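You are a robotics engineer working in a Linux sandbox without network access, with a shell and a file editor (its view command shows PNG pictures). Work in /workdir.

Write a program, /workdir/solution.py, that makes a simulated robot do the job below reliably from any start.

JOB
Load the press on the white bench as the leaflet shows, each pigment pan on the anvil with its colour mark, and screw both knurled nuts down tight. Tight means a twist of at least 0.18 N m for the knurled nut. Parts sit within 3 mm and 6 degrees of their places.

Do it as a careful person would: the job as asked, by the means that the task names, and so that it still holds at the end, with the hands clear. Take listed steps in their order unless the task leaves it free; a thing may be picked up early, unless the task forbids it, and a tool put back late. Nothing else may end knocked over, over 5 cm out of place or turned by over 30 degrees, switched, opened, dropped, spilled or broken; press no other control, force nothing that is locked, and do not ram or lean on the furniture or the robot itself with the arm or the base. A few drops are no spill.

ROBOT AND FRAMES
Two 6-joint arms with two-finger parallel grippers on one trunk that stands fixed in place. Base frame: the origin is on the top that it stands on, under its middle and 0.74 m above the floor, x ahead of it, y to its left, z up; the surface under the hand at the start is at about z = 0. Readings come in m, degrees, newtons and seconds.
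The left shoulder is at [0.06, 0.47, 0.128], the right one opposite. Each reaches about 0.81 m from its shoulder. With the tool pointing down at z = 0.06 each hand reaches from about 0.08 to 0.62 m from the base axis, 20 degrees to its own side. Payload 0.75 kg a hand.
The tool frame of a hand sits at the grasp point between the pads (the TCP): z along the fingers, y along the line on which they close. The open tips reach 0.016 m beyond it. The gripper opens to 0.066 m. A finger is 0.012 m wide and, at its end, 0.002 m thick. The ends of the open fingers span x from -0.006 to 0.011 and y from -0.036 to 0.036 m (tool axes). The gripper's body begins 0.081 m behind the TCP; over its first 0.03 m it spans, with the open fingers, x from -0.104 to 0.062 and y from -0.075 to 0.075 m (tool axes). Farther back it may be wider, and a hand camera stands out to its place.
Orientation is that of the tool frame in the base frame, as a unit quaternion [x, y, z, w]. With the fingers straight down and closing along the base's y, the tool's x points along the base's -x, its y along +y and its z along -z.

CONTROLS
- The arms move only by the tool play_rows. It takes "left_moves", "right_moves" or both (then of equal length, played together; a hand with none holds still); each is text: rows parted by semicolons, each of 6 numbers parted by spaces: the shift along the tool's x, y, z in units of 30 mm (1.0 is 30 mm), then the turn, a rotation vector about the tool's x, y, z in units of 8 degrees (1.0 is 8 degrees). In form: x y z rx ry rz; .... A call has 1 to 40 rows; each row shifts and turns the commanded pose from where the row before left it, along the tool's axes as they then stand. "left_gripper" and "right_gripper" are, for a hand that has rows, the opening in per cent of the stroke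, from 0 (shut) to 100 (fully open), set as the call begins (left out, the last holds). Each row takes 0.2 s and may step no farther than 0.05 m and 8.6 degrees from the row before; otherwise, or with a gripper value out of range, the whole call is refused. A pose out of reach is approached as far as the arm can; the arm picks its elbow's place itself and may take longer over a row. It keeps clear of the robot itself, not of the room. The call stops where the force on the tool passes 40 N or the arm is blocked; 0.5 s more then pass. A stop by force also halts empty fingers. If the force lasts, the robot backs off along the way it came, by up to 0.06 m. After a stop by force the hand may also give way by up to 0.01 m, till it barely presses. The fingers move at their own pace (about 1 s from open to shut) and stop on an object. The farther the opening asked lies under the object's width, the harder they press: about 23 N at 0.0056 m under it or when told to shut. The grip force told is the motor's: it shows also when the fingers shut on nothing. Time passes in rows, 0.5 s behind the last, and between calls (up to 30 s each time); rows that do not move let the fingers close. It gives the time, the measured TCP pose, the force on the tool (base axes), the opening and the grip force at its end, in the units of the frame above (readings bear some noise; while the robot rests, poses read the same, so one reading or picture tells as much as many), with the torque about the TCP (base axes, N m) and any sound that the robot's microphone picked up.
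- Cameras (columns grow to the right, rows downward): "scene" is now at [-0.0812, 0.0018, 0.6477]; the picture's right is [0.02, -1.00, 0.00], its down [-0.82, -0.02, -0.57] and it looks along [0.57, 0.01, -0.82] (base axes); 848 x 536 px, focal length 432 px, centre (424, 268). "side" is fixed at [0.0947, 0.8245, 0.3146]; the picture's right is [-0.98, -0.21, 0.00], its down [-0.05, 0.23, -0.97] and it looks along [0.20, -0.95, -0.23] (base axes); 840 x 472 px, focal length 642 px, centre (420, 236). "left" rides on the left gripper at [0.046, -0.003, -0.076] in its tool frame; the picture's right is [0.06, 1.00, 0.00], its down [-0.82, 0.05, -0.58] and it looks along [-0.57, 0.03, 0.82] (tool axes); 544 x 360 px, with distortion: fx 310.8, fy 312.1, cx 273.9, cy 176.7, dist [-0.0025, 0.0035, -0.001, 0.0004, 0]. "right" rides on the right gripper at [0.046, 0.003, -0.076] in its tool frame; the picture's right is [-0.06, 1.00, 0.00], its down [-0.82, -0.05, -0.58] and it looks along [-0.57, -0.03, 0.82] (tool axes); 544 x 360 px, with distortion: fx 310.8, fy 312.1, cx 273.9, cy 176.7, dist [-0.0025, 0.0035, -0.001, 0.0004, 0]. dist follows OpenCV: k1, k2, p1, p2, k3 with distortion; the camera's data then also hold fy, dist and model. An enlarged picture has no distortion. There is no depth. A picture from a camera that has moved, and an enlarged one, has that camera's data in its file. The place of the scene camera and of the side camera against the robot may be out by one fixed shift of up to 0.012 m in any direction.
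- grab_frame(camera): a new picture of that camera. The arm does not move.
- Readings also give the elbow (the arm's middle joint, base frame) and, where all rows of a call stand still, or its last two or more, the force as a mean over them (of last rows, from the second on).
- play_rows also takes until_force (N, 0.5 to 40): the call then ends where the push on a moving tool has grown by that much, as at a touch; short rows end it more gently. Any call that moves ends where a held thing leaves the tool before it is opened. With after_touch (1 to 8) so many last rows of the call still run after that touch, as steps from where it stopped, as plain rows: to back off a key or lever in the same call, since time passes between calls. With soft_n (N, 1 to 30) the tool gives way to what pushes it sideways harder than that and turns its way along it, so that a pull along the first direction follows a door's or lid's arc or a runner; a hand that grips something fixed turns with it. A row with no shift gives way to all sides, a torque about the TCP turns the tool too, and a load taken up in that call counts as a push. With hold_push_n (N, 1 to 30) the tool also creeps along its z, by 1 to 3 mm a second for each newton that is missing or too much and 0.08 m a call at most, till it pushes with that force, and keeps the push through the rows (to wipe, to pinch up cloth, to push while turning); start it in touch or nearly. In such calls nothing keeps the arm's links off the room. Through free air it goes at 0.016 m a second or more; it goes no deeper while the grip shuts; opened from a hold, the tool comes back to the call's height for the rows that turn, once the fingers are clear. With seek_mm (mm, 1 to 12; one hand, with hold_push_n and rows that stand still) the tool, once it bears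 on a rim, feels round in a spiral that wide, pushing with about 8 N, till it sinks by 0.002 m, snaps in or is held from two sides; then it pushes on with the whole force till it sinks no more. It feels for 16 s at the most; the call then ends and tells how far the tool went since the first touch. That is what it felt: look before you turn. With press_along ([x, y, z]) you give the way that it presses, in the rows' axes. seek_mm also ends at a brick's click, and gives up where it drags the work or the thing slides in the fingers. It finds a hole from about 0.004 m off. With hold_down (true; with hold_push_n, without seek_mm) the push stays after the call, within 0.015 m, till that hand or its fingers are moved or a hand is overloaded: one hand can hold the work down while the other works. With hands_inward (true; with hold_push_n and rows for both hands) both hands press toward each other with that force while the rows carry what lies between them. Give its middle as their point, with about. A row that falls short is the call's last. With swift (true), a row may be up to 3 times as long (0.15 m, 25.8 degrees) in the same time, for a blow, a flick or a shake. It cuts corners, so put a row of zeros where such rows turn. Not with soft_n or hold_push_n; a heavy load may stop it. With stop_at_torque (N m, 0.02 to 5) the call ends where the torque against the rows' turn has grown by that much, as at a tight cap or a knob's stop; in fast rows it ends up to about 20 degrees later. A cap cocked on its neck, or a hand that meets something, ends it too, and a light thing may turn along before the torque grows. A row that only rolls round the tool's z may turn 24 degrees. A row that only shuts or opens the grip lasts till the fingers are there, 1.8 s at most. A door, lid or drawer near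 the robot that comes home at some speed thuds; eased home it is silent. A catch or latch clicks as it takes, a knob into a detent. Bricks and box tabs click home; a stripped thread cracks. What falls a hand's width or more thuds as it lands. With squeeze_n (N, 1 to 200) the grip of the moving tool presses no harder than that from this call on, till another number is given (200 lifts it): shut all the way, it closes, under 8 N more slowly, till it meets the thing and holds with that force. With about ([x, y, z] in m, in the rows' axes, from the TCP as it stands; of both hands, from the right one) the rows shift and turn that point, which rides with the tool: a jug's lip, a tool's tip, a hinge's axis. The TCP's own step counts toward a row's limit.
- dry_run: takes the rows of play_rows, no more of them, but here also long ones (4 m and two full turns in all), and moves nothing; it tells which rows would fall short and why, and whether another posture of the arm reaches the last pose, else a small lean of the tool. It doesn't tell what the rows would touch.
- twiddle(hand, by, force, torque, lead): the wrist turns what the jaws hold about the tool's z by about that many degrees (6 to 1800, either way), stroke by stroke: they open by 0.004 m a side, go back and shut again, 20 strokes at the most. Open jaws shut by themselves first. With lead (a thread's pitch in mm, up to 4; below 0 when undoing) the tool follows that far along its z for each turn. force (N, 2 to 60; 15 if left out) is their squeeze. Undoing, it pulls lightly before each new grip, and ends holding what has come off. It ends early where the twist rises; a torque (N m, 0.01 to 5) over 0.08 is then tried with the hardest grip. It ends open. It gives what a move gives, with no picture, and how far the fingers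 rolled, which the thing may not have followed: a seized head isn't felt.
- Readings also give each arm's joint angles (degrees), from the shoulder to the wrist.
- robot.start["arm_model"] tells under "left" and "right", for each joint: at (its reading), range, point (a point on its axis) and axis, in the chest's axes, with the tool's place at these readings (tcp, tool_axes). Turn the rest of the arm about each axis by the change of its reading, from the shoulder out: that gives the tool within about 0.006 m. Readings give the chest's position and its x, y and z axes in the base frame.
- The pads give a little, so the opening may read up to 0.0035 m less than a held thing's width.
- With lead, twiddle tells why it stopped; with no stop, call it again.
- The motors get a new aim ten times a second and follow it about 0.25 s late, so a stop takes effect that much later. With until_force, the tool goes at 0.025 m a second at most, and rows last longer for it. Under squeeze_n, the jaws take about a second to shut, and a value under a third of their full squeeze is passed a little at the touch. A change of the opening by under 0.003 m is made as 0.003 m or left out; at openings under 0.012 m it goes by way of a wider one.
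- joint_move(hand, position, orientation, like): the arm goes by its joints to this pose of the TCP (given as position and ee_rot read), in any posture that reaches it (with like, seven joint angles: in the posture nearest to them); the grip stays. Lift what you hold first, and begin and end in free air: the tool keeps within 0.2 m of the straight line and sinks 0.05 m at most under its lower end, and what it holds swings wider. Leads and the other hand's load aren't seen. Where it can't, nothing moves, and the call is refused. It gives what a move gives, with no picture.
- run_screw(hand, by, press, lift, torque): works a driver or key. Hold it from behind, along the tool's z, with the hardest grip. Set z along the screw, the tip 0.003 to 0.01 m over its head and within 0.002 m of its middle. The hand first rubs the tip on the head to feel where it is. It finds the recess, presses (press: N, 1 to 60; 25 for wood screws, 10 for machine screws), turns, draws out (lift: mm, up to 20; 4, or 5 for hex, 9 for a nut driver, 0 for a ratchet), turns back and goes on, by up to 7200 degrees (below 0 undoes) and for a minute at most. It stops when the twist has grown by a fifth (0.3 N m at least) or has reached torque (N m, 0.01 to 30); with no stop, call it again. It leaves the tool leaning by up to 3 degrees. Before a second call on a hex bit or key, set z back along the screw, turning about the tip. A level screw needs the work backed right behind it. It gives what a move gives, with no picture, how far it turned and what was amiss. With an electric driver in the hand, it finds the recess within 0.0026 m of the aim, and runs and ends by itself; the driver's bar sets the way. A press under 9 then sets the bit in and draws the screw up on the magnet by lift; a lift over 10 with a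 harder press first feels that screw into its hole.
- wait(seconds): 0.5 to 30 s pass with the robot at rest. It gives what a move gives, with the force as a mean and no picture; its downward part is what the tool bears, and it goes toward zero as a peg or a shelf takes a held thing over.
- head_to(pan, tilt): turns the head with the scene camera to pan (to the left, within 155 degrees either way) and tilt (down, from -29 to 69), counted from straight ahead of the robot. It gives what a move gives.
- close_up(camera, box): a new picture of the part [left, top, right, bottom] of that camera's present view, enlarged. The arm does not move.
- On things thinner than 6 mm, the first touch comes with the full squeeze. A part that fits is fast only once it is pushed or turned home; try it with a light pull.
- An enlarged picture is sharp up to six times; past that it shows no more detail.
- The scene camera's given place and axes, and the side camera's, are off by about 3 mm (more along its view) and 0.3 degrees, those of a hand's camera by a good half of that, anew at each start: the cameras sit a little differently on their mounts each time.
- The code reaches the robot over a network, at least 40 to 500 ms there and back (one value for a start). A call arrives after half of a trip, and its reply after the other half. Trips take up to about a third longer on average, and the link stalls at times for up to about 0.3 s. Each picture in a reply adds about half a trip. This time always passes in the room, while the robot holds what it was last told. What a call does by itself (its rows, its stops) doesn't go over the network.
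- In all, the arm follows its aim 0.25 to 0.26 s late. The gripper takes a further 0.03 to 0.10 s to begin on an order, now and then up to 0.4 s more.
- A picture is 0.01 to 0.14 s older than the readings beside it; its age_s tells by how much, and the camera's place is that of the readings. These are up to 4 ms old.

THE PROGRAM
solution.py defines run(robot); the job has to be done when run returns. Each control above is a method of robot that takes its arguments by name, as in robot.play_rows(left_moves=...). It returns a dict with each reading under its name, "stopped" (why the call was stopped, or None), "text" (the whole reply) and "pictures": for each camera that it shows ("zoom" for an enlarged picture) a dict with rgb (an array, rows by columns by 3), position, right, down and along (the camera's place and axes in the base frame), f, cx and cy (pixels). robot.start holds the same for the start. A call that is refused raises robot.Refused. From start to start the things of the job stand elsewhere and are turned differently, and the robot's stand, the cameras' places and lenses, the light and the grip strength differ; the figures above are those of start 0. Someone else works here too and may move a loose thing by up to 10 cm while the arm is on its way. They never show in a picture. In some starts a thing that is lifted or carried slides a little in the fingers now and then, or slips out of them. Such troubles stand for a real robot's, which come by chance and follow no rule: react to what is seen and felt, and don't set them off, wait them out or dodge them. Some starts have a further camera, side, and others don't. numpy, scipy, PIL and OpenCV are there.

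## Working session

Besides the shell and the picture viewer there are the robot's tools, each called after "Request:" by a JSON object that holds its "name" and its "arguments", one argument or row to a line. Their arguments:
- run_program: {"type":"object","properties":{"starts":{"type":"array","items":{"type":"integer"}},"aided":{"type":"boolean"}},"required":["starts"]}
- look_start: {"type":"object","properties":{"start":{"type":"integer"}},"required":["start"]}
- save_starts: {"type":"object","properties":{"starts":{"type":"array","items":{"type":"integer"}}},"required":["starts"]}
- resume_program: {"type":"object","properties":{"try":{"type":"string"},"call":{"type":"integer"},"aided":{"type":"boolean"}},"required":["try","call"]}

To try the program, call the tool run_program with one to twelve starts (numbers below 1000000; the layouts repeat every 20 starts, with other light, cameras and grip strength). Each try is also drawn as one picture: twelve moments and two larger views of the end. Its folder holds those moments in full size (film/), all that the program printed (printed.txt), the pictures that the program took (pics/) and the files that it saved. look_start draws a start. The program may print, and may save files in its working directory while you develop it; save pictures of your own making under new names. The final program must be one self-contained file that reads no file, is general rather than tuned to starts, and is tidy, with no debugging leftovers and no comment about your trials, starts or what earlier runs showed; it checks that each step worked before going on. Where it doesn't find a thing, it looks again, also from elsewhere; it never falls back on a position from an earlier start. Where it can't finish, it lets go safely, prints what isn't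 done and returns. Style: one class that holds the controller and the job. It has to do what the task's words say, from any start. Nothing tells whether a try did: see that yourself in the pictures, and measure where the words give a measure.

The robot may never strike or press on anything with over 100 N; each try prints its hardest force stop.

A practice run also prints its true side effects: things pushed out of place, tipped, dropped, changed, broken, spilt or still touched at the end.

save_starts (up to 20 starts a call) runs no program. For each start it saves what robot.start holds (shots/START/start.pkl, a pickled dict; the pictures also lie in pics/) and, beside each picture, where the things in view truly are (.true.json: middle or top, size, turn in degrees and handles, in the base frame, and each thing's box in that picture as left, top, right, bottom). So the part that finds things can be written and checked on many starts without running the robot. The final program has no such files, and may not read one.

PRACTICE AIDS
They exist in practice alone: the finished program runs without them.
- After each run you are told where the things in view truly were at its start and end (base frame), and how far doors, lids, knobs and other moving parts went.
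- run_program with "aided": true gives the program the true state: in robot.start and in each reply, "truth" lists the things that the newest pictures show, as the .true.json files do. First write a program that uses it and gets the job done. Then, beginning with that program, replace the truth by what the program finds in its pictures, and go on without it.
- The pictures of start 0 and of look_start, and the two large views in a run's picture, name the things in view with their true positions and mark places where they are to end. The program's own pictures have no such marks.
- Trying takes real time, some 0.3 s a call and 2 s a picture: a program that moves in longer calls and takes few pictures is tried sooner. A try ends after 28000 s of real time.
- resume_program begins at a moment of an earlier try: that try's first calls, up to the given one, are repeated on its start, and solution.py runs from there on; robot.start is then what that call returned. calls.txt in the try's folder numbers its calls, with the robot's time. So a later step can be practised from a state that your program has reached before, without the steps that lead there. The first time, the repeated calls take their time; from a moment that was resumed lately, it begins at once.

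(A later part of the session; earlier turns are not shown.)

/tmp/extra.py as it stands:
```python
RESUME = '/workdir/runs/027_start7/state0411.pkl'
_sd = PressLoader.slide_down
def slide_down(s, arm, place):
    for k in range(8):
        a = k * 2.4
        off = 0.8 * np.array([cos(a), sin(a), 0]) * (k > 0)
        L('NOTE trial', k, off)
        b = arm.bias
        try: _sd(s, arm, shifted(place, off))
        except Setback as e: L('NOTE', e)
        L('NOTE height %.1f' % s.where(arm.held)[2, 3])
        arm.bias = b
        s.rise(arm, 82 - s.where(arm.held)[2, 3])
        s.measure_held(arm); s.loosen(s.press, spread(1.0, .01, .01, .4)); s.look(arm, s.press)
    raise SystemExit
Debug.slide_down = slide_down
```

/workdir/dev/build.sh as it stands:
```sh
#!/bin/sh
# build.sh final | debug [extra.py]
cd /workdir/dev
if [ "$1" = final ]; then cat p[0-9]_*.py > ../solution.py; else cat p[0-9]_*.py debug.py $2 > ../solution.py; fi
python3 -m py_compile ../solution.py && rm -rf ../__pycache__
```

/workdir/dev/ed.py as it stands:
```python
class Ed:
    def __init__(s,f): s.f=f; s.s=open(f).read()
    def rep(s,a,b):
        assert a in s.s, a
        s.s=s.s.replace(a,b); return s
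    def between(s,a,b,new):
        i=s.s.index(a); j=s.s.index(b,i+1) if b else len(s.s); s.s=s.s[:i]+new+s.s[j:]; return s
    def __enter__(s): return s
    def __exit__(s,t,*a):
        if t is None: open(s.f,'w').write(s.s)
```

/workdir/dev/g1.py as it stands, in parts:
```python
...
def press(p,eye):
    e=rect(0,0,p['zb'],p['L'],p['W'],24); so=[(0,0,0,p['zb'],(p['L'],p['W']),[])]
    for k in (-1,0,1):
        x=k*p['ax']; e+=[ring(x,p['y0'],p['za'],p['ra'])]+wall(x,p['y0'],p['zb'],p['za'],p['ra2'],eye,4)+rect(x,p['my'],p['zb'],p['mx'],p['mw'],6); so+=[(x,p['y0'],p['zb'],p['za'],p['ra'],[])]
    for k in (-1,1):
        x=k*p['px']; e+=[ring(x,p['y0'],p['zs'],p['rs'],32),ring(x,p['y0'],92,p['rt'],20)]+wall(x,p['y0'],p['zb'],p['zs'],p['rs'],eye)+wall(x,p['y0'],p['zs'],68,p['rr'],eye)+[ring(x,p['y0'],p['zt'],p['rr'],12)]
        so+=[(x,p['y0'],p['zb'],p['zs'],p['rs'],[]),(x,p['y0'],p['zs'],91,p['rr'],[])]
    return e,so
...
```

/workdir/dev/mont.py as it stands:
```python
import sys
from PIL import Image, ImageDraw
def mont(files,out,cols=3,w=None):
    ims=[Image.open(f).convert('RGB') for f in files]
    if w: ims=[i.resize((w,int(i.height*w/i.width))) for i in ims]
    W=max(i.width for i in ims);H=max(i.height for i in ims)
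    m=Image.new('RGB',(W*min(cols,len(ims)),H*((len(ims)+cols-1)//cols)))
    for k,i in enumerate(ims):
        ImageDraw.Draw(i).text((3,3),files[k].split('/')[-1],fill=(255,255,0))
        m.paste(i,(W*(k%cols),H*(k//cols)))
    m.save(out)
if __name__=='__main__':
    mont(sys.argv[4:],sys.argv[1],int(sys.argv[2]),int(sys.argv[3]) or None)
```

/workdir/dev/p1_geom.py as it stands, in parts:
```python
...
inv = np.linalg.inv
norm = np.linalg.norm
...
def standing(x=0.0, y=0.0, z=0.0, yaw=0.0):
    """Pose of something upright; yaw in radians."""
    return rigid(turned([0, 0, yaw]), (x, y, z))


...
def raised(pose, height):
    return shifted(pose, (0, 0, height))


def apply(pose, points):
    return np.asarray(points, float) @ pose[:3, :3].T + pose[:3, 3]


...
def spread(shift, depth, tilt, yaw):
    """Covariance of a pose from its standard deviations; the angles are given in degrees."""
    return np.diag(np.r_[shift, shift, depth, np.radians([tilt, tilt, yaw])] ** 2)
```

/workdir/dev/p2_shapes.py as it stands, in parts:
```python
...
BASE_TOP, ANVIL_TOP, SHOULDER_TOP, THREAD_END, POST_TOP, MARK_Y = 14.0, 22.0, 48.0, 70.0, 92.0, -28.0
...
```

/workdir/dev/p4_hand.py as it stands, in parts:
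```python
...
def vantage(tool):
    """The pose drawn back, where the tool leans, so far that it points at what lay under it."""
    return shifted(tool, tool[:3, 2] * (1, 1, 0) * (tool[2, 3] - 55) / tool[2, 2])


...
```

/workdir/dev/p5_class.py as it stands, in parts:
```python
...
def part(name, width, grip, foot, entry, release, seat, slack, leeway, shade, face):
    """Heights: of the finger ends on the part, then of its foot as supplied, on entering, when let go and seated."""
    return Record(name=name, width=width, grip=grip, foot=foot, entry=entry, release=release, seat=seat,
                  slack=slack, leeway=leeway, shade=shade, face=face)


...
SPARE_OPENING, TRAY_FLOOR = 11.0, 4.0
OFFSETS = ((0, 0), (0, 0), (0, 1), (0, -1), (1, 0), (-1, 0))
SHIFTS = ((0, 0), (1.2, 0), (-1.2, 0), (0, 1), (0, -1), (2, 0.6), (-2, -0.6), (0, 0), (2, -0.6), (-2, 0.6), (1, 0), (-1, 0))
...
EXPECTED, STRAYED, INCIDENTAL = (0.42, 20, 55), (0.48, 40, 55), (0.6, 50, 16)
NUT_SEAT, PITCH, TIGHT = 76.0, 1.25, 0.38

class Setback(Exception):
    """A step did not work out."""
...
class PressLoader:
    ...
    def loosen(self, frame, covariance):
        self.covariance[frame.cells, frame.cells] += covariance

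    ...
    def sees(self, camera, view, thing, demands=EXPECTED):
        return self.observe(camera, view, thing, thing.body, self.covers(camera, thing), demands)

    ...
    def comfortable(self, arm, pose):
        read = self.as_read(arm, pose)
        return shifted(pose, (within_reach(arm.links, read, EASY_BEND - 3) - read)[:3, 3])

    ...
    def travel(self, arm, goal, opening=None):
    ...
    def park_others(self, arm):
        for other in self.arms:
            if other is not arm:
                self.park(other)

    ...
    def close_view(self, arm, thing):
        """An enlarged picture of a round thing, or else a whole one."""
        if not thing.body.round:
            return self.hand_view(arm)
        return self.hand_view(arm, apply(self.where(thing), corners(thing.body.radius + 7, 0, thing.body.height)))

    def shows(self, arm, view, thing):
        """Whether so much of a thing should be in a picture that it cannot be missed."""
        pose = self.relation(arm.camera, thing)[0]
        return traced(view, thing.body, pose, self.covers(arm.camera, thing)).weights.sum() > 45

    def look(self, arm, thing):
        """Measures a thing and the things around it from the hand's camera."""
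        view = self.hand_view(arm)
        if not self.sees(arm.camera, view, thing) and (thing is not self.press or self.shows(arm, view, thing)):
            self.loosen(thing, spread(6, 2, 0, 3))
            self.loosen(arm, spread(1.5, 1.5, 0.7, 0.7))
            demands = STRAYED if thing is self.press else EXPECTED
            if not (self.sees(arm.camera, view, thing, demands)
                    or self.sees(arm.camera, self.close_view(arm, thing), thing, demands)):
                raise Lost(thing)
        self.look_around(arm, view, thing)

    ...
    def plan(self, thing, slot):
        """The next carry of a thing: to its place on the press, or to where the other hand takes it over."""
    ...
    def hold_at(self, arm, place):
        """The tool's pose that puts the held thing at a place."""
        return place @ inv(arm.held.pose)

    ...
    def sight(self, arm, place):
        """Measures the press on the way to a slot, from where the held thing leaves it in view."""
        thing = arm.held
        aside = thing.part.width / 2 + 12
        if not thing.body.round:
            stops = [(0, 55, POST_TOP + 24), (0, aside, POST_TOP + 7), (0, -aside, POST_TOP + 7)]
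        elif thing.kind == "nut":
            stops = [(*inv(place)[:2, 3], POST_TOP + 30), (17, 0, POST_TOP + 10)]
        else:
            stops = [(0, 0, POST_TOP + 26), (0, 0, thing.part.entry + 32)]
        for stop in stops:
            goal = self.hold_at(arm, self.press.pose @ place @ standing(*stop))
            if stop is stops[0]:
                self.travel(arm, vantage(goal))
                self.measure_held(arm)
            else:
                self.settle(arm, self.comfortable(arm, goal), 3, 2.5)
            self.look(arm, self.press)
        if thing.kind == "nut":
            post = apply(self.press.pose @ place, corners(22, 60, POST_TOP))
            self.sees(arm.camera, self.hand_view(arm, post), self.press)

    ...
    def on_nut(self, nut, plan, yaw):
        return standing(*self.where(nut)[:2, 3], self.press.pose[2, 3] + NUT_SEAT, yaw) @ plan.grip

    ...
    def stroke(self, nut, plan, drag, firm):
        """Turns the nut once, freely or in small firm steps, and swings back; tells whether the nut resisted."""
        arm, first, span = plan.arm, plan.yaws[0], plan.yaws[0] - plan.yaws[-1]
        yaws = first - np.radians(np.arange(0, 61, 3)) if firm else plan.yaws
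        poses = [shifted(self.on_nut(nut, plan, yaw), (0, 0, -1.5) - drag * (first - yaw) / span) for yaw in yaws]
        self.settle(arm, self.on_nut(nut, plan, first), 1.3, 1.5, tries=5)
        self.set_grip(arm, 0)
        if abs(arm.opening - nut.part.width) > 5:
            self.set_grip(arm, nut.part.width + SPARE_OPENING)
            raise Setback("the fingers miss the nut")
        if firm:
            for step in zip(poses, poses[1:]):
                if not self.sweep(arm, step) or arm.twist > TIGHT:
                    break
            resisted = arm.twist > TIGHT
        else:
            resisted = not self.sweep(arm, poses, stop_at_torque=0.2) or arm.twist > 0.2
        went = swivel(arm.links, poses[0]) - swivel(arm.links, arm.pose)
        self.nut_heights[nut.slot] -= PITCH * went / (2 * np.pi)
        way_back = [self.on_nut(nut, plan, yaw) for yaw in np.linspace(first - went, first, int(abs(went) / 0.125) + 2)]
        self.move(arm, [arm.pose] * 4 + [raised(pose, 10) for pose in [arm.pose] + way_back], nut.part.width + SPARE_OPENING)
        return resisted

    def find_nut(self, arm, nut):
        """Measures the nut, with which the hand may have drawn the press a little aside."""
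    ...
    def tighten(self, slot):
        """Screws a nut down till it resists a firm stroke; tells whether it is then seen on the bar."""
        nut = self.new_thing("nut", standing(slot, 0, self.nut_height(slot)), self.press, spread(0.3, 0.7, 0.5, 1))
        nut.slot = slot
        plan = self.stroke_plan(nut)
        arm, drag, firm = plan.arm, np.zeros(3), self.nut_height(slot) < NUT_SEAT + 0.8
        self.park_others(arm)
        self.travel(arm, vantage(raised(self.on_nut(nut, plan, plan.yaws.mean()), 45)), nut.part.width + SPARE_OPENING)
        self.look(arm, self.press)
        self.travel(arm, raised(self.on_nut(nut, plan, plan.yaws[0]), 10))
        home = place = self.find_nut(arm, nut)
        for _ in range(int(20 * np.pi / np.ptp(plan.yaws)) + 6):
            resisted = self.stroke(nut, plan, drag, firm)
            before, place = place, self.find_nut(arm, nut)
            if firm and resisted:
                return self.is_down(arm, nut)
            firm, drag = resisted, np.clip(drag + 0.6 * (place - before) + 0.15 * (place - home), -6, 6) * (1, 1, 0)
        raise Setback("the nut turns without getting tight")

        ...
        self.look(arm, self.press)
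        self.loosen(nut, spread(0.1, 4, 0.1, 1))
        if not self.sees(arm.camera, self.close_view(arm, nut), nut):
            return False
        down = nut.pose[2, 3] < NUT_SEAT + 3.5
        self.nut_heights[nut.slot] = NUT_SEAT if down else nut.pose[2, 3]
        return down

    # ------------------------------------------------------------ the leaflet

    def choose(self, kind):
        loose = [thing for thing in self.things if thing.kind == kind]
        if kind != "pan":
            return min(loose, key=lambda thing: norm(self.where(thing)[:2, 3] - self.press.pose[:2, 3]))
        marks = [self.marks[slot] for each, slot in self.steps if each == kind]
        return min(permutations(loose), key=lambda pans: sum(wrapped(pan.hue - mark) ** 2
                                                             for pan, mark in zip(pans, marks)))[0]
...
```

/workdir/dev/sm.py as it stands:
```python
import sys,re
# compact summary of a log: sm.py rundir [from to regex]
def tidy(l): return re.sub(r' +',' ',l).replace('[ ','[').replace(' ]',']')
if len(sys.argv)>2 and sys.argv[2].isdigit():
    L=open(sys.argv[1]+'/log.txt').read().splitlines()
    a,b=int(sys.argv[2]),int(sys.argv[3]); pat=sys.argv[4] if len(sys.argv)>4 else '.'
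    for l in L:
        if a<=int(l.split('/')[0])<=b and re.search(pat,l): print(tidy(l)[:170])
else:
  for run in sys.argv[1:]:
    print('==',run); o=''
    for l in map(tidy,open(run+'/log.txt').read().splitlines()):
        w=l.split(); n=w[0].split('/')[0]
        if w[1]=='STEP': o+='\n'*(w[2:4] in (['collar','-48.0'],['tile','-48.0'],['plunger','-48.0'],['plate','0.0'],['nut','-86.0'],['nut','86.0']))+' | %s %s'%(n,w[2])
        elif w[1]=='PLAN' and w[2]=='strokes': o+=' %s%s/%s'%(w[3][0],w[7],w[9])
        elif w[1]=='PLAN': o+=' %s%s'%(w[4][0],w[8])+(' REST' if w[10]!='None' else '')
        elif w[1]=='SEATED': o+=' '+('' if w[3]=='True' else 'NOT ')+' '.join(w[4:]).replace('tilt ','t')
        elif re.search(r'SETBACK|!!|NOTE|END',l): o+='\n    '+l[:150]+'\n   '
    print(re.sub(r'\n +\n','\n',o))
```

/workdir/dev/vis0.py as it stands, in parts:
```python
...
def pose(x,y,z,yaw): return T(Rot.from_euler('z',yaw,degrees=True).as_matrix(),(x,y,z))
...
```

```bash
cd /workdir/dev && python3 - <<'E'
from ed import Ed
with Ed('p5_class.py') as e:
    e.rep('NUT_SEAT, PITCH, TIGHT = 76.0, 1.25, 0.38','NUT_SEAT, NUT_FREE, PITCH, TIGHT = 76.0, 76.55, 1.25, 0.38')
    e.rep("OFFSETS = ((0, 0), (0, 0), (0, 1), (0, -1), (1, 0), (-1, 0))","OFFSETS = ((0, 0), (0, 0), (1, 0), (-1, 0), (0, 1), (0, -1))")
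    e.rep('''        yaws = first - np.radians(np.arange(0, 61, 3)) if firm else plan.yaws
''','''        room = 2 * np.pi * (self.nut_heights[nut.slot] - NUT_FREE) / PITCH
        yaws = first - np.radians(np.arange(0, 61, 3)) if firm else plan.yaws[plan.yaws > first - room]
''')
    e.between('        arm, drag, firm = plan.arm','    # ------------------------------------------------------------ the leaflet','''        arm, drag, resisted = plan.arm, np.zeros(3), False
        self.park_others(arm)
        self.travel(arm, vantage(raised(self.on_nut(nut, plan, plan.yaws.mean()), 45)), nut.part.width + SPARE_OPENING)
        self.look(arm, self.press)
        self.travel(arm, raised(self.on_nut(nut, plan, plan.yaws[0]), 10))
        home = place = self.find_nut(arm, nut)
        for _ in range(int(20 * np.pi / np.ptp(plan.yaws)) + 8):
            firm = resisted or self.nut_heights[slot] < NUT_FREE + 0.1
            resisted = self.stroke(nut, plan, drag, firm)
            before, place = place, self.find_nut(arm, nut)
            if firm and resisted:
                return self.is_down(arm, nut)
            if not resisted:
                drag = np.clip(drag + 0.6 * (place - before) + 0.15 * (place - home), -6, 6) * (1, 1, 0)
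        raise Setback("the nut turns without getting tight")

    def is_down(self, arm, nut):
        """Whether a nut that resists has reached the bar, by the count of its turns and by its look."""
        counted = self.nut_heights[nut.slot] < NUT_FREE + 0.3
        self.travel(arm, vantage(raised(arm.pose, 30)))
        self.look(arm, self.press)
        self.loosen(nut, spread(0.1, 3, 0.1, 1))
        if not self.sees(arm.camera, self.close_view(arm, nut), nut):
            return counted
        down = nut.pose[2, 3] < NUT_SEAT + (5.5 if counted else 2.5)
        if down:
            self.nut_heights[nut.slot] = NUT_SEAT
        return down

''')
    e.rep('''        if not self.sees(arm.camera, view, thing) and (thing is not self.press or self.shows(arm, view, thing)):
''','''        if (thing is not self.press or self.shows(arm, view, thing)) and not self.sees(arm.camera, view, thing):
''')
    e.rep('''        aside = thing.part.width / 2 + 12
        if not thing.body.round:
            stops = [(0, 55, POST_TOP + 24), (0, aside, POST_TOP + 7), (0, -aside, POST_TOP + 7)]
''','''        if not thing.body.round:
            near = np.sign(apply(inv(self.press.pose @ place), arm.links.shoulder)[1])
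            aside = near * (thing.part.width / 2 + 14)
            stops = [(0, 55 * near, POST_TOP + 24), (0, -aside, POST_TOP + 7), (0, aside, POST_TOP + 7)]
''')
E
grep -n "shows(" p5_class.py; grep -c . /dev/null; grep -h 'see press ok' ../runs/031*/log.txt | sed -E 's/.*ok [0-9.]+\/([0-9]+)\/.*/\1/' | sort -n | awk '{b=int($1/10)*10; if(b>100)b=100; h[b]++} END{for(k in h) print k,h[k]}' | sort -n
```

```text
377:    def shows(self, arm, view, thing):
385:        if (thing is not self.press or self.shows(arm, view, thing)) and not self.sees(arm.camera, view, thing):
409:            if self.sees(arm.camera, view, arm.held) or not self.shows(arm, view, arm.held):
0
20 8
30 16
40 16
50 14
60 8
70 5
80 8
90 14
100 250
```

```bash
cd /workdir && for R in runs/027_start6 runs/027_start16 runs/031*; do awk -v R=${R#runs/} '/STEP/{s=$3} /see press ok/{split($5,a,"/"); if(a[2]<=45) o=o" "s":"$1":"$5} END{print R,o}' $R/log.txt | sed -E 's/\/[0-9]+:/:/g' ; done
```

```text
027_start6  nut:438:0.87/45/7 nut:439:0.86/44/4z nut:443:0.83/25/3 nut:452:0.78/20/2
027_start16  nut:686:0.83/45/4 nut:687:0.82/45/2z nut:704:0.84/45/1 nut:705:0.86/43/2z nut:709:0.81/23/6 nut:744:0.70/24/19
031_start13  bar:446:0.71/30/1 tighten:592:0.82/41/10 nut:607:0.83/37/1 nut:608:0.77/37/1z nut:612:0.78/25/2 tighten:635:0.80/29/7 tighten:823:0.85/41/9
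031_start17  bar:427:0.54/44/2 tighten:558:0.86/39/12 nut:596:0.82/31/3 nut:597:0.80/34/2z nut:601:0.58/25/15 tighten:616:0.74/37/5 tighten:769:0.78/29/4
031_start19  plate:383:0.79/42/3 plate:385:0.69/22/7 plate:401:0.80/44/4 plate:403:0.79/32/7 plate:447:0.83/28/10 plate:489:0.70/20/11 bar:529:0.88/33/3 bar:674:0.87/42/2 bar:677:0.87/36/1 nut:727:0.85/36/2z nut:733:0.76/45/2 nut:747:0.83/39/2 nut:889:0.84/37/2z nut:894:0.82/33/2 nut:908:0.83/28/2
031_start8  nut:831:0.60/36/8 nut:840:0.65/44/7 tighten:1029:0.84/45/10 tighten:1048:0.83/30/7
```

```bash
cd /workdir/dev && python3 - <<'E'
from ed import Ed
with Ed('p5_class.py') as e:
    e.rep('''        if (thing is not self.press or self.shows(arm, view, thing)) and not self.sees(arm.camera, view, thing):
''','''        if not self.sees(arm.camera, view, thing) and (thing is not self.press or self.shows(arm, view, thing)):
''')
    e.rep('''            stops = [(0, 55 * near, POST_TOP + 24), (0, -aside, POST_TOP + 7), (0, aside, POST_TOP + 7)]
''','''            far = self.hold_at(arm, self.press.pose @ place @ standing(0, -aside, POST_TOP + 7))
            other = -aside if norm(self.comfortable(arm, far) - far) < 6 else 1.4 * aside
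            stops = [(0, 55 * near, POST_TOP + 24), (0, other, POST_TOP + 7), (0, aside, POST_TOP + 7)]
''')
E
./build.sh debug
```

```text
(no output)
```

Request:
{"name": "run_program", "arguments": {
  "starts": [1,2,3,4]
}}

```text
start 1: the program ran to its end; ended at 1005 s after 486 calls; force stops 0; side effects: none; picture: runs/032_start1/film.png
truly, at the start (base frame, m): three pan press middle [0.287, -0.091, 0.046], turned -18.0 degrees; pan of loose green pigment middle [0.208, 0.081, 0.015], turned -82.0 degrees; die collar middle [0.269, 0.234, 0.015], turned -82.0 degrees; pressing tile middle [0.348, 0.244, 0.014], turned -82.0 degrees; brass plunger middle [0.208, -0.362, 0.021], turned -85.0 degrees; pan of loose purple pigment middle [0.19, 0.223, 0.015], turned -82.0 degrees; die collar middle [0.278, 0.162, 0.015], turned -82.0 degrees; pressing tile middle [0.358, 0.173, 0.014], turned -82.0 degrees; brass plunger middle [0.213, -0.421, 0.021], turned -85.0 degrees; pan of loose orange pigment middle [0.199, 0.152, 0.015], turned -82.0 degrees; die collar middle [0.288, 0.091, 0.015], turned -82.0 degrees; pressing tile middle [0.367, 0.102, 0.014], turned -82.0 degrees; brass plunger middle [0.218, -0.481, 0.021], turned -85.0 degrees; guide plate middle [0.33, -0.411, 0.022], turned -85.0 degrees; pressure bar middle [0.397, -0.405, 0.018], turned -85.0 degrees; knurled nut middle [0.262, -0.377, 0.012], turned -85.0 degrees
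truly, at the end (base frame, m): three pan press middle [0.287, -0.091, 0.046], turned -18.0 degrees; pan of loose green pigment middle [0.242, -0.077, 0.024], turned 3.0 degrees; die collar middle [0.333, -0.107, 0.025], turned -116.0 degrees; pressing tile middle [0.333, -0.107, 0.029], turned 171.0 degrees; brass plunger middle [0.242, -0.077, 0.049], turned -118.0 degrees; pan of loose purple pigment middle [0.287, -0.092, 0.024], turned -70.0 degrees; die collar middle [0.287, -0.091, 0.025], turned -70.0 degrees; pressing tile middle [0.287, -0.092, 0.029], turned -107.0 degrees; brass plunger middle [0.288, -0.09, 0.049], turned -88.0 degrees; pan of loose orange pigment middle [0.333, -0.107, 0.024], turned -170.0 degrees; die collar middle [0.241, -0.078, 0.025], turned -40.0 degrees; pressing tile middle [0.241, -0.077, 0.029], turned -40.0 degrees; brass plunger middle [0.334, -0.106, 0.049], turned -118.0 degrees; guide plate middle [0.291, -0.092, 0.101], turned 163.0 degrees; pressure bar middle [0.397, -0.405, 0.018], turned -85.0 degrees; knurled nut middle [0.262, -0.377, 0.012], turned -85.0 degrees
Not finished (no hand can bring the guide plate to its place). Still to do: guide plate, pressure bar, knurled nut, tightening, knurled nut, tightening, tightening

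start 2: the program ran to its end; ended at 739 s after 365 calls; force stops 0; side effects: none; picture: runs/032_start2/film.png
truly, at the start (base frame, m): three pan press middle [0.31, 0.037, 0.046], turned -107.0 degrees; pan of loose green pigment middle [0.222, 0.252, 0.015], turned -90.0 degrees; die collar middle [0.302, 0.395, 0.015], turned -90.0 degrees; pressing tile middle [0.382, 0.395, 0.014], turned -90.0 degrees; brass plunger middle [0.215, -0.234, 0.021], turned -90.0 degrees; pan of loose purple pigment middle [0.222, 0.396, 0.015], turned -90.0 degrees; die collar middle [0.302, 0.323, 0.015], turned -90.0 degrees; pressing tile middle [0.382, 0.323, 0.014], turned -90.0 degrees; brass plunger middle [0.215, -0.294, 0.021], turned -90.0 degrees; pan of loose orange pigment middle [0.222, 0.324, 0.015], turned -90.0 degrees; die collar middle [0.302, 0.251, 0.015], turned -90.0 degrees; pressing tile middle [0.382, 0.251, 0.014], turned -90.0 degrees; brass plunger middle [0.215, -0.354, 0.021], turned -90.0 degrees; guide plate middle [0.332, -0.294, 0.022], turned -90.0 degrees; pressure bar middle [0.4, -0.294, 0.018], turned -90.0 degrees; knurled nut middle [0.268, -0.254, 0.012], turned -90.0 degrees
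truly, at the end (base frame, m): three pan press middle [0.31, 0.037, 0.046], turned -107.0 degrees; pan of loose green pigment middle [0.325, 0.082, 0.024], turned -153.0 degrees; die collar middle [0.297, -0.01, 0.025], turned 177.0 degrees; pressing tile middle [0.297, -0.011, 0.03], turned 179.0 degrees; brass plunger middle [0.215, -0.234, 0.021], turned -90.0 degrees; pan of loose purple pigment middle [0.31, 0.036, 0.024], turned -138.0 degrees; die collar middle [0.309, 0.036, 0.025], turned -137.0 degrees; pressing tile middle [0.309, 0.037, 0.03], turned -141.0 degrees; brass plunger middle [0.215, -0.294, 0.021], turned -90.0 degrees; pan of loose orange pigment middle [0.297, -0.01, 0.024], turned -168.0 degrees; die collar middle [0.325, 0.082, 0.025], turned -124.0 degrees; pressing tile middle [0.326, 0.082, 0.03], turned -152.0 degrees; brass plunger middle [0.215, -0.354, 0.021], turned -90.0 degrees; guide plate middle [0.332, -0.294, 0.022], turned -90.0 degrees; pressure bar middle [0.4, -0.294, 0.018], turned -90.0 degrees; knurled nut middle [0.268, -0.254, 0.012], turned -90.0 degrees
Not finished (the plunger is not in sight). Still to do: plunger, plunger, plunger, guide plate, pressure bar, knurled nut, tightening, knurled nut, tightening, tightening

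start 3: the program ran to its end; ended at 1884 s after 880 calls; force stops 0; side effects: none; picture: runs/032_start3/film.png
truly, at the start (base frame, m): three pan press middle [0.279, 0.058, 0.046], turned -147.0 degrees; pan of loose green pigment middle [0.212, 0.257, 0.015], turned -97.0 degrees; die collar middle [0.308, 0.391, 0.015], turned -97.0 degrees; pressing tile middle [0.387, 0.382, 0.014], turned -97.0 degrees; brass plunger middle [0.221, -0.198, 0.021], turned -93.0 degrees; pan of loose purple pigment middle [0.228, 0.4, 0.015], turned -97.0 degrees; die collar middle [0.3, 0.32, 0.015], turned -97.0 degrees; pressing tile middle [0.379, 0.31, 0.014], turned -97.0 degrees; brass plunger middle [0.218, -0.258, 0.021], turned -93.0 degrees; pan of loose orange pigment middle [0.22, 0.329, 0.015], turned -97.0 degrees; die collar middle [0.291, 0.248, 0.015], turned -97.0 degrees; pressing tile middle [0.371, 0.239, 0.014], turned -97.0 degrees; brass plunger middle [0.215, -0.318, 0.021], turned -93.0 degrees; guide plate middle [0.335, -0.264, 0.022], turned -93.0 degrees; pressure bar middle [0.402, -0.268, 0.018], turned -93.0 degrees; knurled nut middle [0.273, -0.221, 0.012], turned -93.0 degrees
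truly, at the end (base frame, m): three pan press middle [0.28, 0.057, 0.046], turned -147.0 degrees; pan of loose green pigment middle [0.321, 0.083, 0.024], turned -17.0 degrees; die collar middle [0.24, 0.031, 0.025], turned 134.0 degrees; pressing tile middle [0.24, 0.03, 0.029], turned 157.0 degrees; brass plunger middle [0.32, 0.084, 0.049], turned -90.0 degrees; pan of loose purple pigment middle [0.28, 0.057, 0.024], turned 161.0 degrees; die collar middle [0.28, 0.058, 0.025], turned -170.0 degrees; pressing tile middle [0.28, 0.057, 0.029], turned -123.0 degrees; brass plunger middle [0.28, 0.058, 0.049], turned -90.0 degrees; pan of loose orange pigment middle [0.239, 0.031, 0.024], turned 162.0 degrees; die collar middle [0.321, 0.083, 0.025], turned 11.0 degrees; pressing tile middle [0.321, 0.083, 0.029], turned -17.0 degrees; brass plunger middle [0.24, 0.032, 0.049], turned -90.0 degrees; guide plate middle [0.28, 0.058, 0.057], turned -147.0 degrees; pressure bar middle [0.28, 0.058, 0.071], turned -147.0 degrees; knurled nut middle [0.352, 0.104, 0.083], turned -40.0 degrees
The press is loaded and both nuts are tight.

start 4: the program ran to its end; ended at 1665 s after 772 calls; force stops 0; side effects: none; picture: runs/032_start4/film.png
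truly, at the start (base frame, m): three pan press middle [0.22, -0.041, 0.046], turned 144.0 degrees; pan of loose green pigment middle [0.269, 0.169, 0.015], turned -92.0 degrees; die collar middle [0.353, 0.31, 0.015], turned -92.0 degrees; pressing tile middle [0.433, 0.308, 0.014], turned -92.0 degrees; brass plunger middle [0.262, -0.247, 0.021], turned -92.0 degrees; pan of loose purple pigment middle [0.273, 0.313, 0.015], turned -92.0 degrees; die collar middle [0.351, 0.239, 0.015], turned -92.0 degrees; pressing tile middle [0.431, 0.236, 0.014], turned -92.0 degrees; brass plunger middle [0.26, -0.307, 0.021], turned -92.0 degrees; pan of loose orange pigment middle [0.271, 0.241, 0.015], turned -92.0 degrees; die collar middle [0.349, 0.167, 0.015], turned -92.0 degrees; pressing tile middle [0.429, 0.164, 0.014], turned -92.0 degrees; brass plunger middle [0.257, -0.367, 0.021], turned -92.0 degrees; guide plate middle [0.376, -0.311, 0.022], turned -92.0 degrees; pressure bar middle [0.444, -0.314, 0.018], turned -92.0 degrees; knurled nut middle [0.314, -0.269, 0.012], turned -92.0 degrees
truly, at the end (base frame, m): three pan press middle [0.22, -0.04, 0.046], turned 144.0 degrees; pan of loose green pigment middle [0.258, -0.069, 0.024], turned -82.0 degrees; die collar middle [0.182, -0.011, 0.025], turned -113.0 degrees; pressing tile middle [0.183, -0.011, 0.029], turned -96.0 degrees; brass plunger middle [0.26, -0.068, 0.049], turned -9.0 degrees; pan of loose purple pigment middle [0.221, -0.04, 0.024], turned -113.0 degrees; die collar middle [0.221, -0.04, 0.025], turned -68.0 degrees; pressing tile middle [0.221, -0.039, 0.029], turned -110.0 degrees; brass plunger middle [0.221, -0.039, 0.049], turned -24.0 degrees; pan of loose orange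 pigment middle [0.182, -0.011, 0.024], turned -91.0 degrees; die collar middle [0.259, -0.069, 0.025], turned -67.0 degrees; pressing tile middle [0.259, -0.07, 0.029], turned -97.0 degrees; brass plunger middle [0.182, -0.012, 0.049], turned 37.0 degrees; guide plate middle [0.221, -0.04, 0.057], turned -36.0 degrees; pressure bar middle [0.221, -0.041, 0.071], turned -36.0 degrees; knurled nut middle [0.29, -0.091, 0.083], turned -106.0 degrees
The press is loaded and both nuts are tight.
```

```bash
cd /workdir; python3 dev/sm.py runs/032*
```

```text
== runs/032_start1
 | 14 pan r8 [-0. -1.3 0.2] t0.2 | 54 pan l16 [0.1 0.4 -0.7] t0.3 | 92 pan r24 [2. -0.2 0.3] t0.4
 | 130 collar r16 [0.6 0.2 -0.5] t0.2 | 161 collar l16 [-0. 0. -0.8] t0.2 | 195 collar l0 REST r0 [0.7 -0. -0.3] t0.1
 | 250 tile l16 [-0.8 0. 0.6] t1.3 | 281 tile l16 [-0.9 -0.2 0.4] t0.2 | 309 tile l0 REST r0 [-0.2 -0.8 0.3] t4.9
 | 360 plunger r0 [0.4 -0.1 0.] t0.3 | 391 plunger r0 [0.1 1.1 0.3] t0.4 | 415 plunger r0 [0.6 0. 0.2] t0.3
 | 447 plate r0
    457/952 !! play_rows stopped in row 7 (right hand): the held thing left the tool; the commanded pose is now the measured one {}
    458/954 SETBACK the guide plate is not in sight
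    465/962 NOTE found [('plate', [339, -417, 8], (4.0, 13))]
    r0
    478/995 !! play_rows stopped in row 8 (right hand): the held thing left the tool; the commanded pose is now the measured one {}
    479/997 SETBACK the guide plate is not in sight
    486/1004 NOTE found [('plate', [358, -114, 8], (4.0, 13))]
    486/1004 SETBACK no hand can bring the guide plate to its place
    486/1004 SETBACK no hand can bring the guide plate to its place
    486/1004 SETBACK no hand can bring the guide plate to its place
    486/1004 SETBACK no hand can bring the guide plate to its place
    486/1004 SETBACK no hand can bring the guide plate to its place
    486/1004 SETBACK no hand can bring the guide plate to its place
    486/1004 SETBACK no hand can bring the guide plate to its place
    486/1004 END
   
== runs/032_start2
 | 14 pan l0 [0.2 -0.2 -0.1] t0.3 | 46 pan l0 [1. 0.3 -0.1] t0.2 | 78 pan l0 [0.6 0. 0.2] t0.3
 | 108 collar l0 [0.4 0.3 -0.3] t0.3 | 138 collar l0 [-0. -0.6 -0.3] t0.3 | 165 collar l0 [0.7 -0.3 -0.8] t0.1
 | 197 tile l0 [-2.2 1.9 3.1] t8.7 | 221 tile l0 [-1.4 -1.9 0.7] t3.7 | 247 tile l0 [-0.2 0.6 1.6] t5.1
 | 279 plunger r24
    283/582 SETBACK the plunger is not in sight
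    290/591 NOTE found [('plunger', [218, -229, 4], (4.0, 4))]
    r24
    293/600 SETBACK the plunger is not in sight
    300/609 NOTE found [('plunger', [218, -229, 4], (4.0, 4))]
    r24
    303/619 SETBACK the plunger is not in sight
    310/628 NOTE found [('plunger', [218, -229, 4], (4.0, 4))]
    r24
    313/638 SETBACK the plunger is not in sight
    320/647 NOTE found [('plunger', [218, -229, 4], (4.0, 4))]
    r24
    323/656 SETBACK the plunger is not in sight
    330/666 NOTE found [('plunger', [218, -229, 4], (4.0, 4))]
    r24
    333/675 SETBACK the plunger is not in sight
    340/684 NOTE found [('plunger', [218, -229, 4], (4.0, 4))]
    r24
    343/694 SETBACK the plunger is not in sight
    350/703 NOTE found [('plunger', [218, -229, 4], (4.0, 4))]
    r24
    353/712 SETBACK the plunger is not in sight
    360/722 NOTE found [('plunger', [218, -229, 4], (4.0, 4))]
    r24
    363/731 SETBACK the plunger is not in sight
    365/739 END
   
== runs/032_start3
 | 14 pan l0 [0.2 0.2 -0.3] t0.3 | 46 pan l0 [1. -0.7 -0.] t0.3 | 71 pan l0 [0.4 0.1 0.1] t0.2
 | 99 collar l0 [0.6 -0. -0.7] t0.3 | 127 collar l0 [0.3 0.6 -0.2] t0.3 | 158 collar l0 [0. 0. -0.5] t0.2
 | 187 tile l0 [1. 0.7 1.3] t3.9 | 211 tile l0 [0.2 0.2 0.8] t0.4 | 235 tile l0
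    244/502 !! play_rows stopped in row 27 (left hand): the held thing left the tool; the commanded pose is now the measured one {'heard': 'thud'}
    245/504 SETBACK the tile is not in sight
    252/513 NOTE found [('tile', [292, 143, 0], (0.0,))]
    l0
    260/533 SETBACK the tile is not in sight
    267/541 NOTE found [('tile', [290, 141, 0], (0.0,))]
    l0 [0.2 0.9 1.] t7.0
 | 292 plunger r16 [0.1 0.5 0.1] t0.1 | 319 plunger r8 [0.1 -0. -0.1] t0.1 | 345 plunger r0 [-0.3 0.2 0.4] t0.2
 | 370 plate r8
    397/799 SETBACK the guide plate has not found both posts
    [0. 0.2 -0.1] t0.3 | 447 bar r16
    456/890 !! play_rows stopped in row 7 (right hand): the held thing left the tool; the commanded pose is now the measured one {}
    457/892 SETBACK the pressure bar is not in sight
    464/901 NOTE found [('bar', [406, -270, 8], (4.0, 13))]
    r16 NOT [0.4 0.2 -0.1] t5.2 l0 [0.3 -0. 0.1] t0.4
 | 543 nut r0 REST l8 [-0.1 0.8 -1.9] t0.9 | 596 tighten l0/280 [-86. 0.1 77.] counted 76.1 T 0.42
 | 721 nut r0 [0.4 0.8 0.3] t0.4 | 751 tighten r0/280 [85.7 -0. 77.] counted 76.2 T 0.39 | 859 tighten l0/280 [-86. 0.1 76.9] counted 75.9 T 0.45
    880/1884 END
   
== runs/032_start4
 | 14 pan l8 [0.9 0.3 -0.4] t0.4 | 52 pan l0 [0.1 0.5 -0.2] t0.4 | 76 pan l0 [-0.4 0.6 0.1] t0.4
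 | 101 collar l8 [0.3 0.9 -0.6] t0.2 | 130 collar l0 [0.5 -0.3 -0.3] t0.3 | 166 collar l0 [1.1 0.2 -0.6] t0.2
 | 195 tile l8 [0.6 0.5 0.9] t0.1 | 223 tile l0 [1.4 -1.6 0.7] t3.2 | 252 tile l0 [0.9 -1.2 0.8] t0.3
 | 277 plunger r0 [-0.6 -0.4 -0.3] t0.2 | 306 plunger r0 [-0.4 -0.7 0.1] t0.6 | 333 plunger r0 [-0.9 -0.1 -0.1] t0.2
 | 357 plate r0 [-0.3 -0.4 0.5] t0.4 | 401 bar r0 [-0.5 0.5 -0.1] t0.4
 | 439 nut r0 [-0. 0.7 -0.1] t1.3 | 470 tighten r0/280 [-86.1 -0.1 76.7] counted 76.1 T 0.38
 | 598 nut r0 [-0. 0.6 -0.] t0.5 | 636 tighten l8/280 [85.9 0. 76.6] counted 76.2 T 0.39 | 749 tighten r0/280 [-86. -0.1 76.9] counted 76.0 T 0.38
    772/1665 END
   
```

```bash
cd /workdir && R=runs/032_start2; python3 dev/sm.py $R 279 293 | cut -c1-150 | head -60; ls $R/o028* $R/o029*
```

```text
279/567 see tile ok 0.70/56/5z [-0.4 0.6 2.5 -1.5 -5.4 -0.] sd [1.5 1.5 1.6 3. 3. 1.]
279/567 SEATED tile True [-0.2 0.6 1.6] tilt 5.1
279/567 STEP plunger -48.0
279/567 PLAN plunger -48.0 right cost 3.3 lean 24 rest None 0.1s
279/567 travel
280/576 mv 27 z241.3 miss [-2.3 1.5 -0.6 0.7 0.6 0.1] bias [0. 0. 0. 0. 0. 0.] F [6.2 -3.4 2.8] w35.7 post [102. 92. -1.]
280/576 pick 1.0471975511965976
280/576 travel 23.0
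281/582 mv 22 z104.6 miss [-2.2 1.4 -1.5 -0.4 0.3 0.2] bias [0. 0. 0. 0. 0. 0.] F [0.6 1.2 5.1] w23.4 post [129. 38. 7.]
281/582 look plunger
282/582 see plunger NO 0.18/100/25 [22.3 24.1 10.1 5.8 0.2 -0.1] sd [7.4 7.4 5. 2.5 2.5 4.]
282/582 see plunger NO 0.23/81/24 [18.2 41.3 6. 6.8 1.1 0.] sd [9.7 9.7 5.6 2.6 2.6 5.1]
283/582 see plunger NO 0.10/85/13z [26.3 19.2 -3.8 1.5 -5.4 0.] sd [9.5 9.5 5.4 2.5 2.5 5.]
283/582 SETBACK the plunger is not in sight
284/585 mv 4 z136.0 miss [0.6 -0.4 0.3 -0.4 0.2 -0.1] bias [0. 0. 0. 0. 0. 0.] F [1.3 0. -7.6] w23.4 post [126. 44. 7.]
284/585 SURVEY
284/585 travel
285/590 mv 20 z241.3 miss [2.3 0.5 0.7 -0.9 0.5 -0.5] bias [0. 0. 0. 0. 0. 0.] F [-5.9 -1.6 -6.2] w23.4 post [103. 93. 1.]
290/591 see plunger ok 0.76/104/0z [-4. 3. 8.6 -0.1 -0.2 -0.] sd [10.3 10.2 1.7 0.2 0.2 3.]
290/591 NOTE found [('plunger', [218, -229, 4], (4.0, 4))]
290/591 PLAN plunger -48.0 right cost 3.3 lean 24 rest None 0.1s
290/591 pick 1.308996938995747
290/591 travel 23.0
291/600 mv 24 z104.1 miss [-1. 0.9 -0.8 -0.3 0.3 0.4] bias [0. 0. 0. 0. 0. 0.] F [0.7 0.5 4.9] w23.4 post [129. 40. 35.]
291/600 look plunger
292/600 see plunger NO 0.15/103/32 [23.6 30.3 12. 3.7 -1.8 0.1] sd [7.3 7.4 5.3 3.2 3.2 4.]
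292/600 see plunger NO 0.21/97/24 [17.7 36.2 16. 1.6 -0.8 0.] sd [9.7 9.7 5.8 3.3 3.3 5.1]
293/600 see plunger NO 0.08/98/7z [21.9 -0.3 -4.8 -1.5 -0.9 -0.] sd [9.5 9.5 5.6 3.2 3.2 5.]
293/600 SETBACK the plunger is not in sight
runs/032_start2/o0282.jpg
runs/032_start2/o0283.jpg
runs/032_start2/o0290.jpg
runs/032_start2/o0292.jpg
runs/032_start2/o0293.jpg
```

```bash
cd /workdir && R=runs/032_start1; python3 dev/sm.py $R 447 487 | grep -v 'see \(plunger\|nut\|bar\)' | cut -c1-150 | head -80; ls $R/o04[5-9]*
```

```text
447/927 SEATED plunger True [0.6 0. 0.2] tilt 0.3
447/927 STEP plate 0.0
447/927 PLAN plate 0.0 right cost 0.6 lean 0 rest None 0.0s
447/927 pick 5.511460973294647e-18
447/927 travel 47.0
448/935 mv 26 z97.1 miss [1.3 -0.1 0.9 -0.4 -0.3 0.3] bias [0. 0. 0. 0. 0. 0.] F [2.1 -0.7 6.4] w46.8 post [116. 63. 81.]
448/935 look plate
449/935 see plate ok 0.88/152/2 [-2.1 0. 1.9 0.4 0.9 -0.1] sd [3.9 3.9 2.3 0.9 0.9 1.2]
449/935 see press ok 0.64/93/3 [-0.1 -3.1 2.4 -0. 0.1 0.2] sd [3.3 2.4 2.4 0.5 0.5 0.6]
449/935 err [0.9 -6.9 -1.3 -1.2 0.1 3.2]
449/935 settle 1.5 2.0
450/939 ap z54.1 miss [1.7 -1.3 0.3 -0.5 -0.4 0.] bias [0. 0. 0. 0. 0. 0.] F [1.3 1. 5.9] w46.8 post [120. 53. 80.]
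451/941 ap z54.1 miss [0.1 -1. -0.4 -0.1 -0.1 -0.1] bias [1.4 -1. 0.2 -0.5 -0.4 0.] F [2.4 1.3 5.5] w46.8 post [120. 53. 80.]
452/941 see plate ok 0.90/153/1 [-0.5 -0. -0.5 0.2 -0.1 -0.1] sd [0.8 0.8 1.2 0.5 0.3 0.2]
452/941 settle 1.1 1.1
453/944 ap z30.2 miss [-0.1 -1.2 -0. 0.1 -0.1 -0.2] bias [1.4 -1. 0.2 -0.5 -0.4 0.] F [0.4 0.2 4.1] w46.8 post [122. 48. 80.]
454/947 ap z30.2 miss [0.4 0.3 0.3 0. 0.1 0.3] bias [1.3 -2.1 0.2 -0.4 -0.5 -0.1] F [2.7 0.9 5.5] w46.8 post [122. 47. 80.]
454/947 set_grip 0
456/950 mv 5 z64.0 miss [3.1 0.6 2.4 -0.1 -0.3 -0.2] bias [1.3 -2.1 0.2 -0.4 -0.5 -0.1] F [-1. -0.3 -8.3] w35.0 post [120. 55. 80.]
456/950 sight
456/950 travel
457/952 !! play_rows stopped in row 7 (right hand): the held thing left the tool; the commanded pose is now the measured one {}
457/952 mv 26 z132.0 miss [-55.1 267.7 -5.9 0.1 -0.2 -113.1] bias [0. 0. 0. 0. 0. 0.] F [2.6 0.2 1.9] w0.0 post [111. 71. 79.]
457/952 set_grip 47.0
458/954 SETBACK the guide plate is not in sight
459/956 mv 4 z167.9 miss [0.5 0.3 2.3 -0.1 -0.4 -0.5] bias [0. 0. 0. 0. 0. 0.] F [0.3 -0.2 -7.7] w46.5 post [107. 77. 80.]
459/956 SURVEY
459/956 travel
460/961 mv 20 z241.3 miss [-3.9 -2.9 -3.3 -0.2 0.2 -0.6] bias [0. 0. 0. 0. 0. 0.] F [7.8 3.5 3.2] w46.5 post [100. 93. -3.]
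465/962 see plate ok 0.87/256/1z [3.1 2.6 4.3 -0.1 -0.3 -0.1] sd [10.1 10.2 1.4 0.2 0.2 3.]
465/962 NOTE found [('plate', [339, -417, 8], (4.0, 13))]
465/962 PLAN plate 0.0 right cost 0.8 lean 0 rest None 0.0s
465/962 pick -1.51184623336051e-18
465/962 travel 47.0
466/971 mv 25 z92.8 miss [-1.9 0.6 1. 0. -0.2 -0.3] bias [0. 0. 0. 0. 0. 0.] F [0.9 1.1 5.1] w46.5 post [114. 62. 82.]
466/971 look plate
467/971 see plate ok 0.88/154/1 [2.8 2.2 4.7 -0.4 0.2 -0.3] sd [4.7 4.1 5.7 2.1 2.1 1.1]
467/971 see press NO 0.51/42/17 [4.5 -11.4 4. 0.1 -1.6 0.6] sd [0.7 1.2 1. 0.2 0.3 0.3]
467/971 err [0.5 -6.8 -0.4 -1.4 0.1 3.1]
467/971 settle 1.5 2.0
468/976 ap z54.5 miss [-1.6 -1. -0.2 -0.1 -0.4 -0.] bias [0. 0. 0. 0. 0. 0.] F [1.7 0.3 4.6] w46.5 post [118. 54. 80.]
469/978 ap z54.5 miss [1.5 0.1 0.7 -0.2 0.3 -0.] bias [-1.6 -0.8 -0.1 -0.1 -0.4 -0.] F [1.8 0.4 5.] w46.5 post [120. 53. 80.]
470/978 see plate ok 0.90/154/2 [0.1 0.3 0.5 0.1 -0.2 -0.2] sd [0.6 0.5 1.2 0.6 0.4 0.2]
471/978 see plate ok 0.90/154/1 [0.3 -0.2 1.1 -0.2 0.1 -0.] sd [2.7 2.8 1. 0.5 0.4 1.]
471/978 settle 1.1 1.1
472/981 ap z30.6 miss [0.1 0.6 -0.6 0.1 0.1 -0.1] bias [-1.6 -0.8 -0.1 -0.1 -0.4 -0.] F [0.8 -0.2 5.1] w46.5 post [121. 48. 80.]
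472/981 set_grip 0
474/985 mv 5 z66.0 miss [1.9 0.2 1.9 -0.1 -0.3 -0.5] bias [-1.6 -0.8 -0.1 -0.1 -0.4 -0.] F [0. 0.9 -8.4] w35.0 post [118. 56. 82.]
474/985 sight
474/985 travel
475/991 mv 26 z133.5 miss [-1.2 1.7 1. 0.4 0.4 0.] bias [0. 0. 0. 0. 0. 0.] F [1.1 0.8 5.2] w35.0 post [87. 73. -78.]
476/991 see plate ok 0.76/147/3 [-0.7 -0.2 -1.2 -0. 0. -0.1] sd [0.8 0.6 0.8 1. 1.4 1.5]
476/991 held [-0.3 -0.3 1.3 -0.3 0.1 0.5]
476/991 look press
477/991 see press ok 0.74/174/17 [0.9 0.1 -0.6 -0.2 -0.1 -0.1] sd [1.4 1.4 1. 0.4 0.4 0.3]
477/991 err [1. -5.4 -1.7 -1.9 -0.7 2.8]
477/991 settle 3 2.5
478/995 !! play_rows stopped in row 8 (right hand): the held thing left the tool; the commanded pose is now the measured one {}
478/995 ap z117.5 miss [-1.4 5.8 -8.6 1. 0.3 0.2] bias [0. 0. 0. 0. 0. 0.] F [-2.1 -4.1 -2.3] w0.0 post [65. 80. -79.]
478/995 set_grip 47.0
479/997 SETBACK the guide plate is not in sight
480/999 mv 4 z156.3 miss [1.1 0.5 -2.5 -0.3 0.2 -0.] bias [0. 0. 0. 0. 0. 0.] F [0.5 -0.1 -7.6] w47.1 post [61. 85. -80.]
480/999 SURVEY
480/999 travel
481/1003 mv 19 z241.3 miss [-2.5 1.4 -2.1 -0.9 0.5 -0.2] bias [0. 0. 0. 0. 0. 0.] F [7.5 3.4 4.] w47.1 post [101. 93. -1.]
486/1004 see plate ok 0.52/213/31z [0.5 0.8 31.1 0.1 -0.4 -0.] sd [10.1 10.1 1.2 0.2 0.2 3.]
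486/1004 NOTE found [('plate', [358, -114, 8], (4.0, 13))]
486/1004 SETBACK no hand can bring the guide plate to its place
486/1004 SETBACK no hand can bring the guide plate to its place
486/1004 SETBACK no hand can bring the guide plate to its place
486/1004 SETBACK no hand can bring the guide plate to its place
486/1004 SETBACK no hand can bring the guide plate to its place
486/1004 SETBACK no hand can bring the guide plate to its place
486/1004 SETBACK no hand can bring the guide plate to its place
486/1004 END
runs/032_start1/o0452.jpg
runs/032_start1/o0465.jpg
runs/032_start1/o0467.jpg
runs/032_start1/o0470.jpg
runs/032_start1/o0471.jpg
runs/032_start1/o0476.jpg
runs/032_start1/o0477.jpg
runs/032_start1/o0486.jpg
```

```bash
cd /workdir && R=runs/032_start2; S=runs/032_start1; python3 dev/mont.py /tmp/m.png 3 520 $R/o0282.jpg $R/o0283.jpg $R/o0290.jpg $S/o0477.jpg $S/o0486.jpg $S/o0465.jpg
```

```text
(no output)
```

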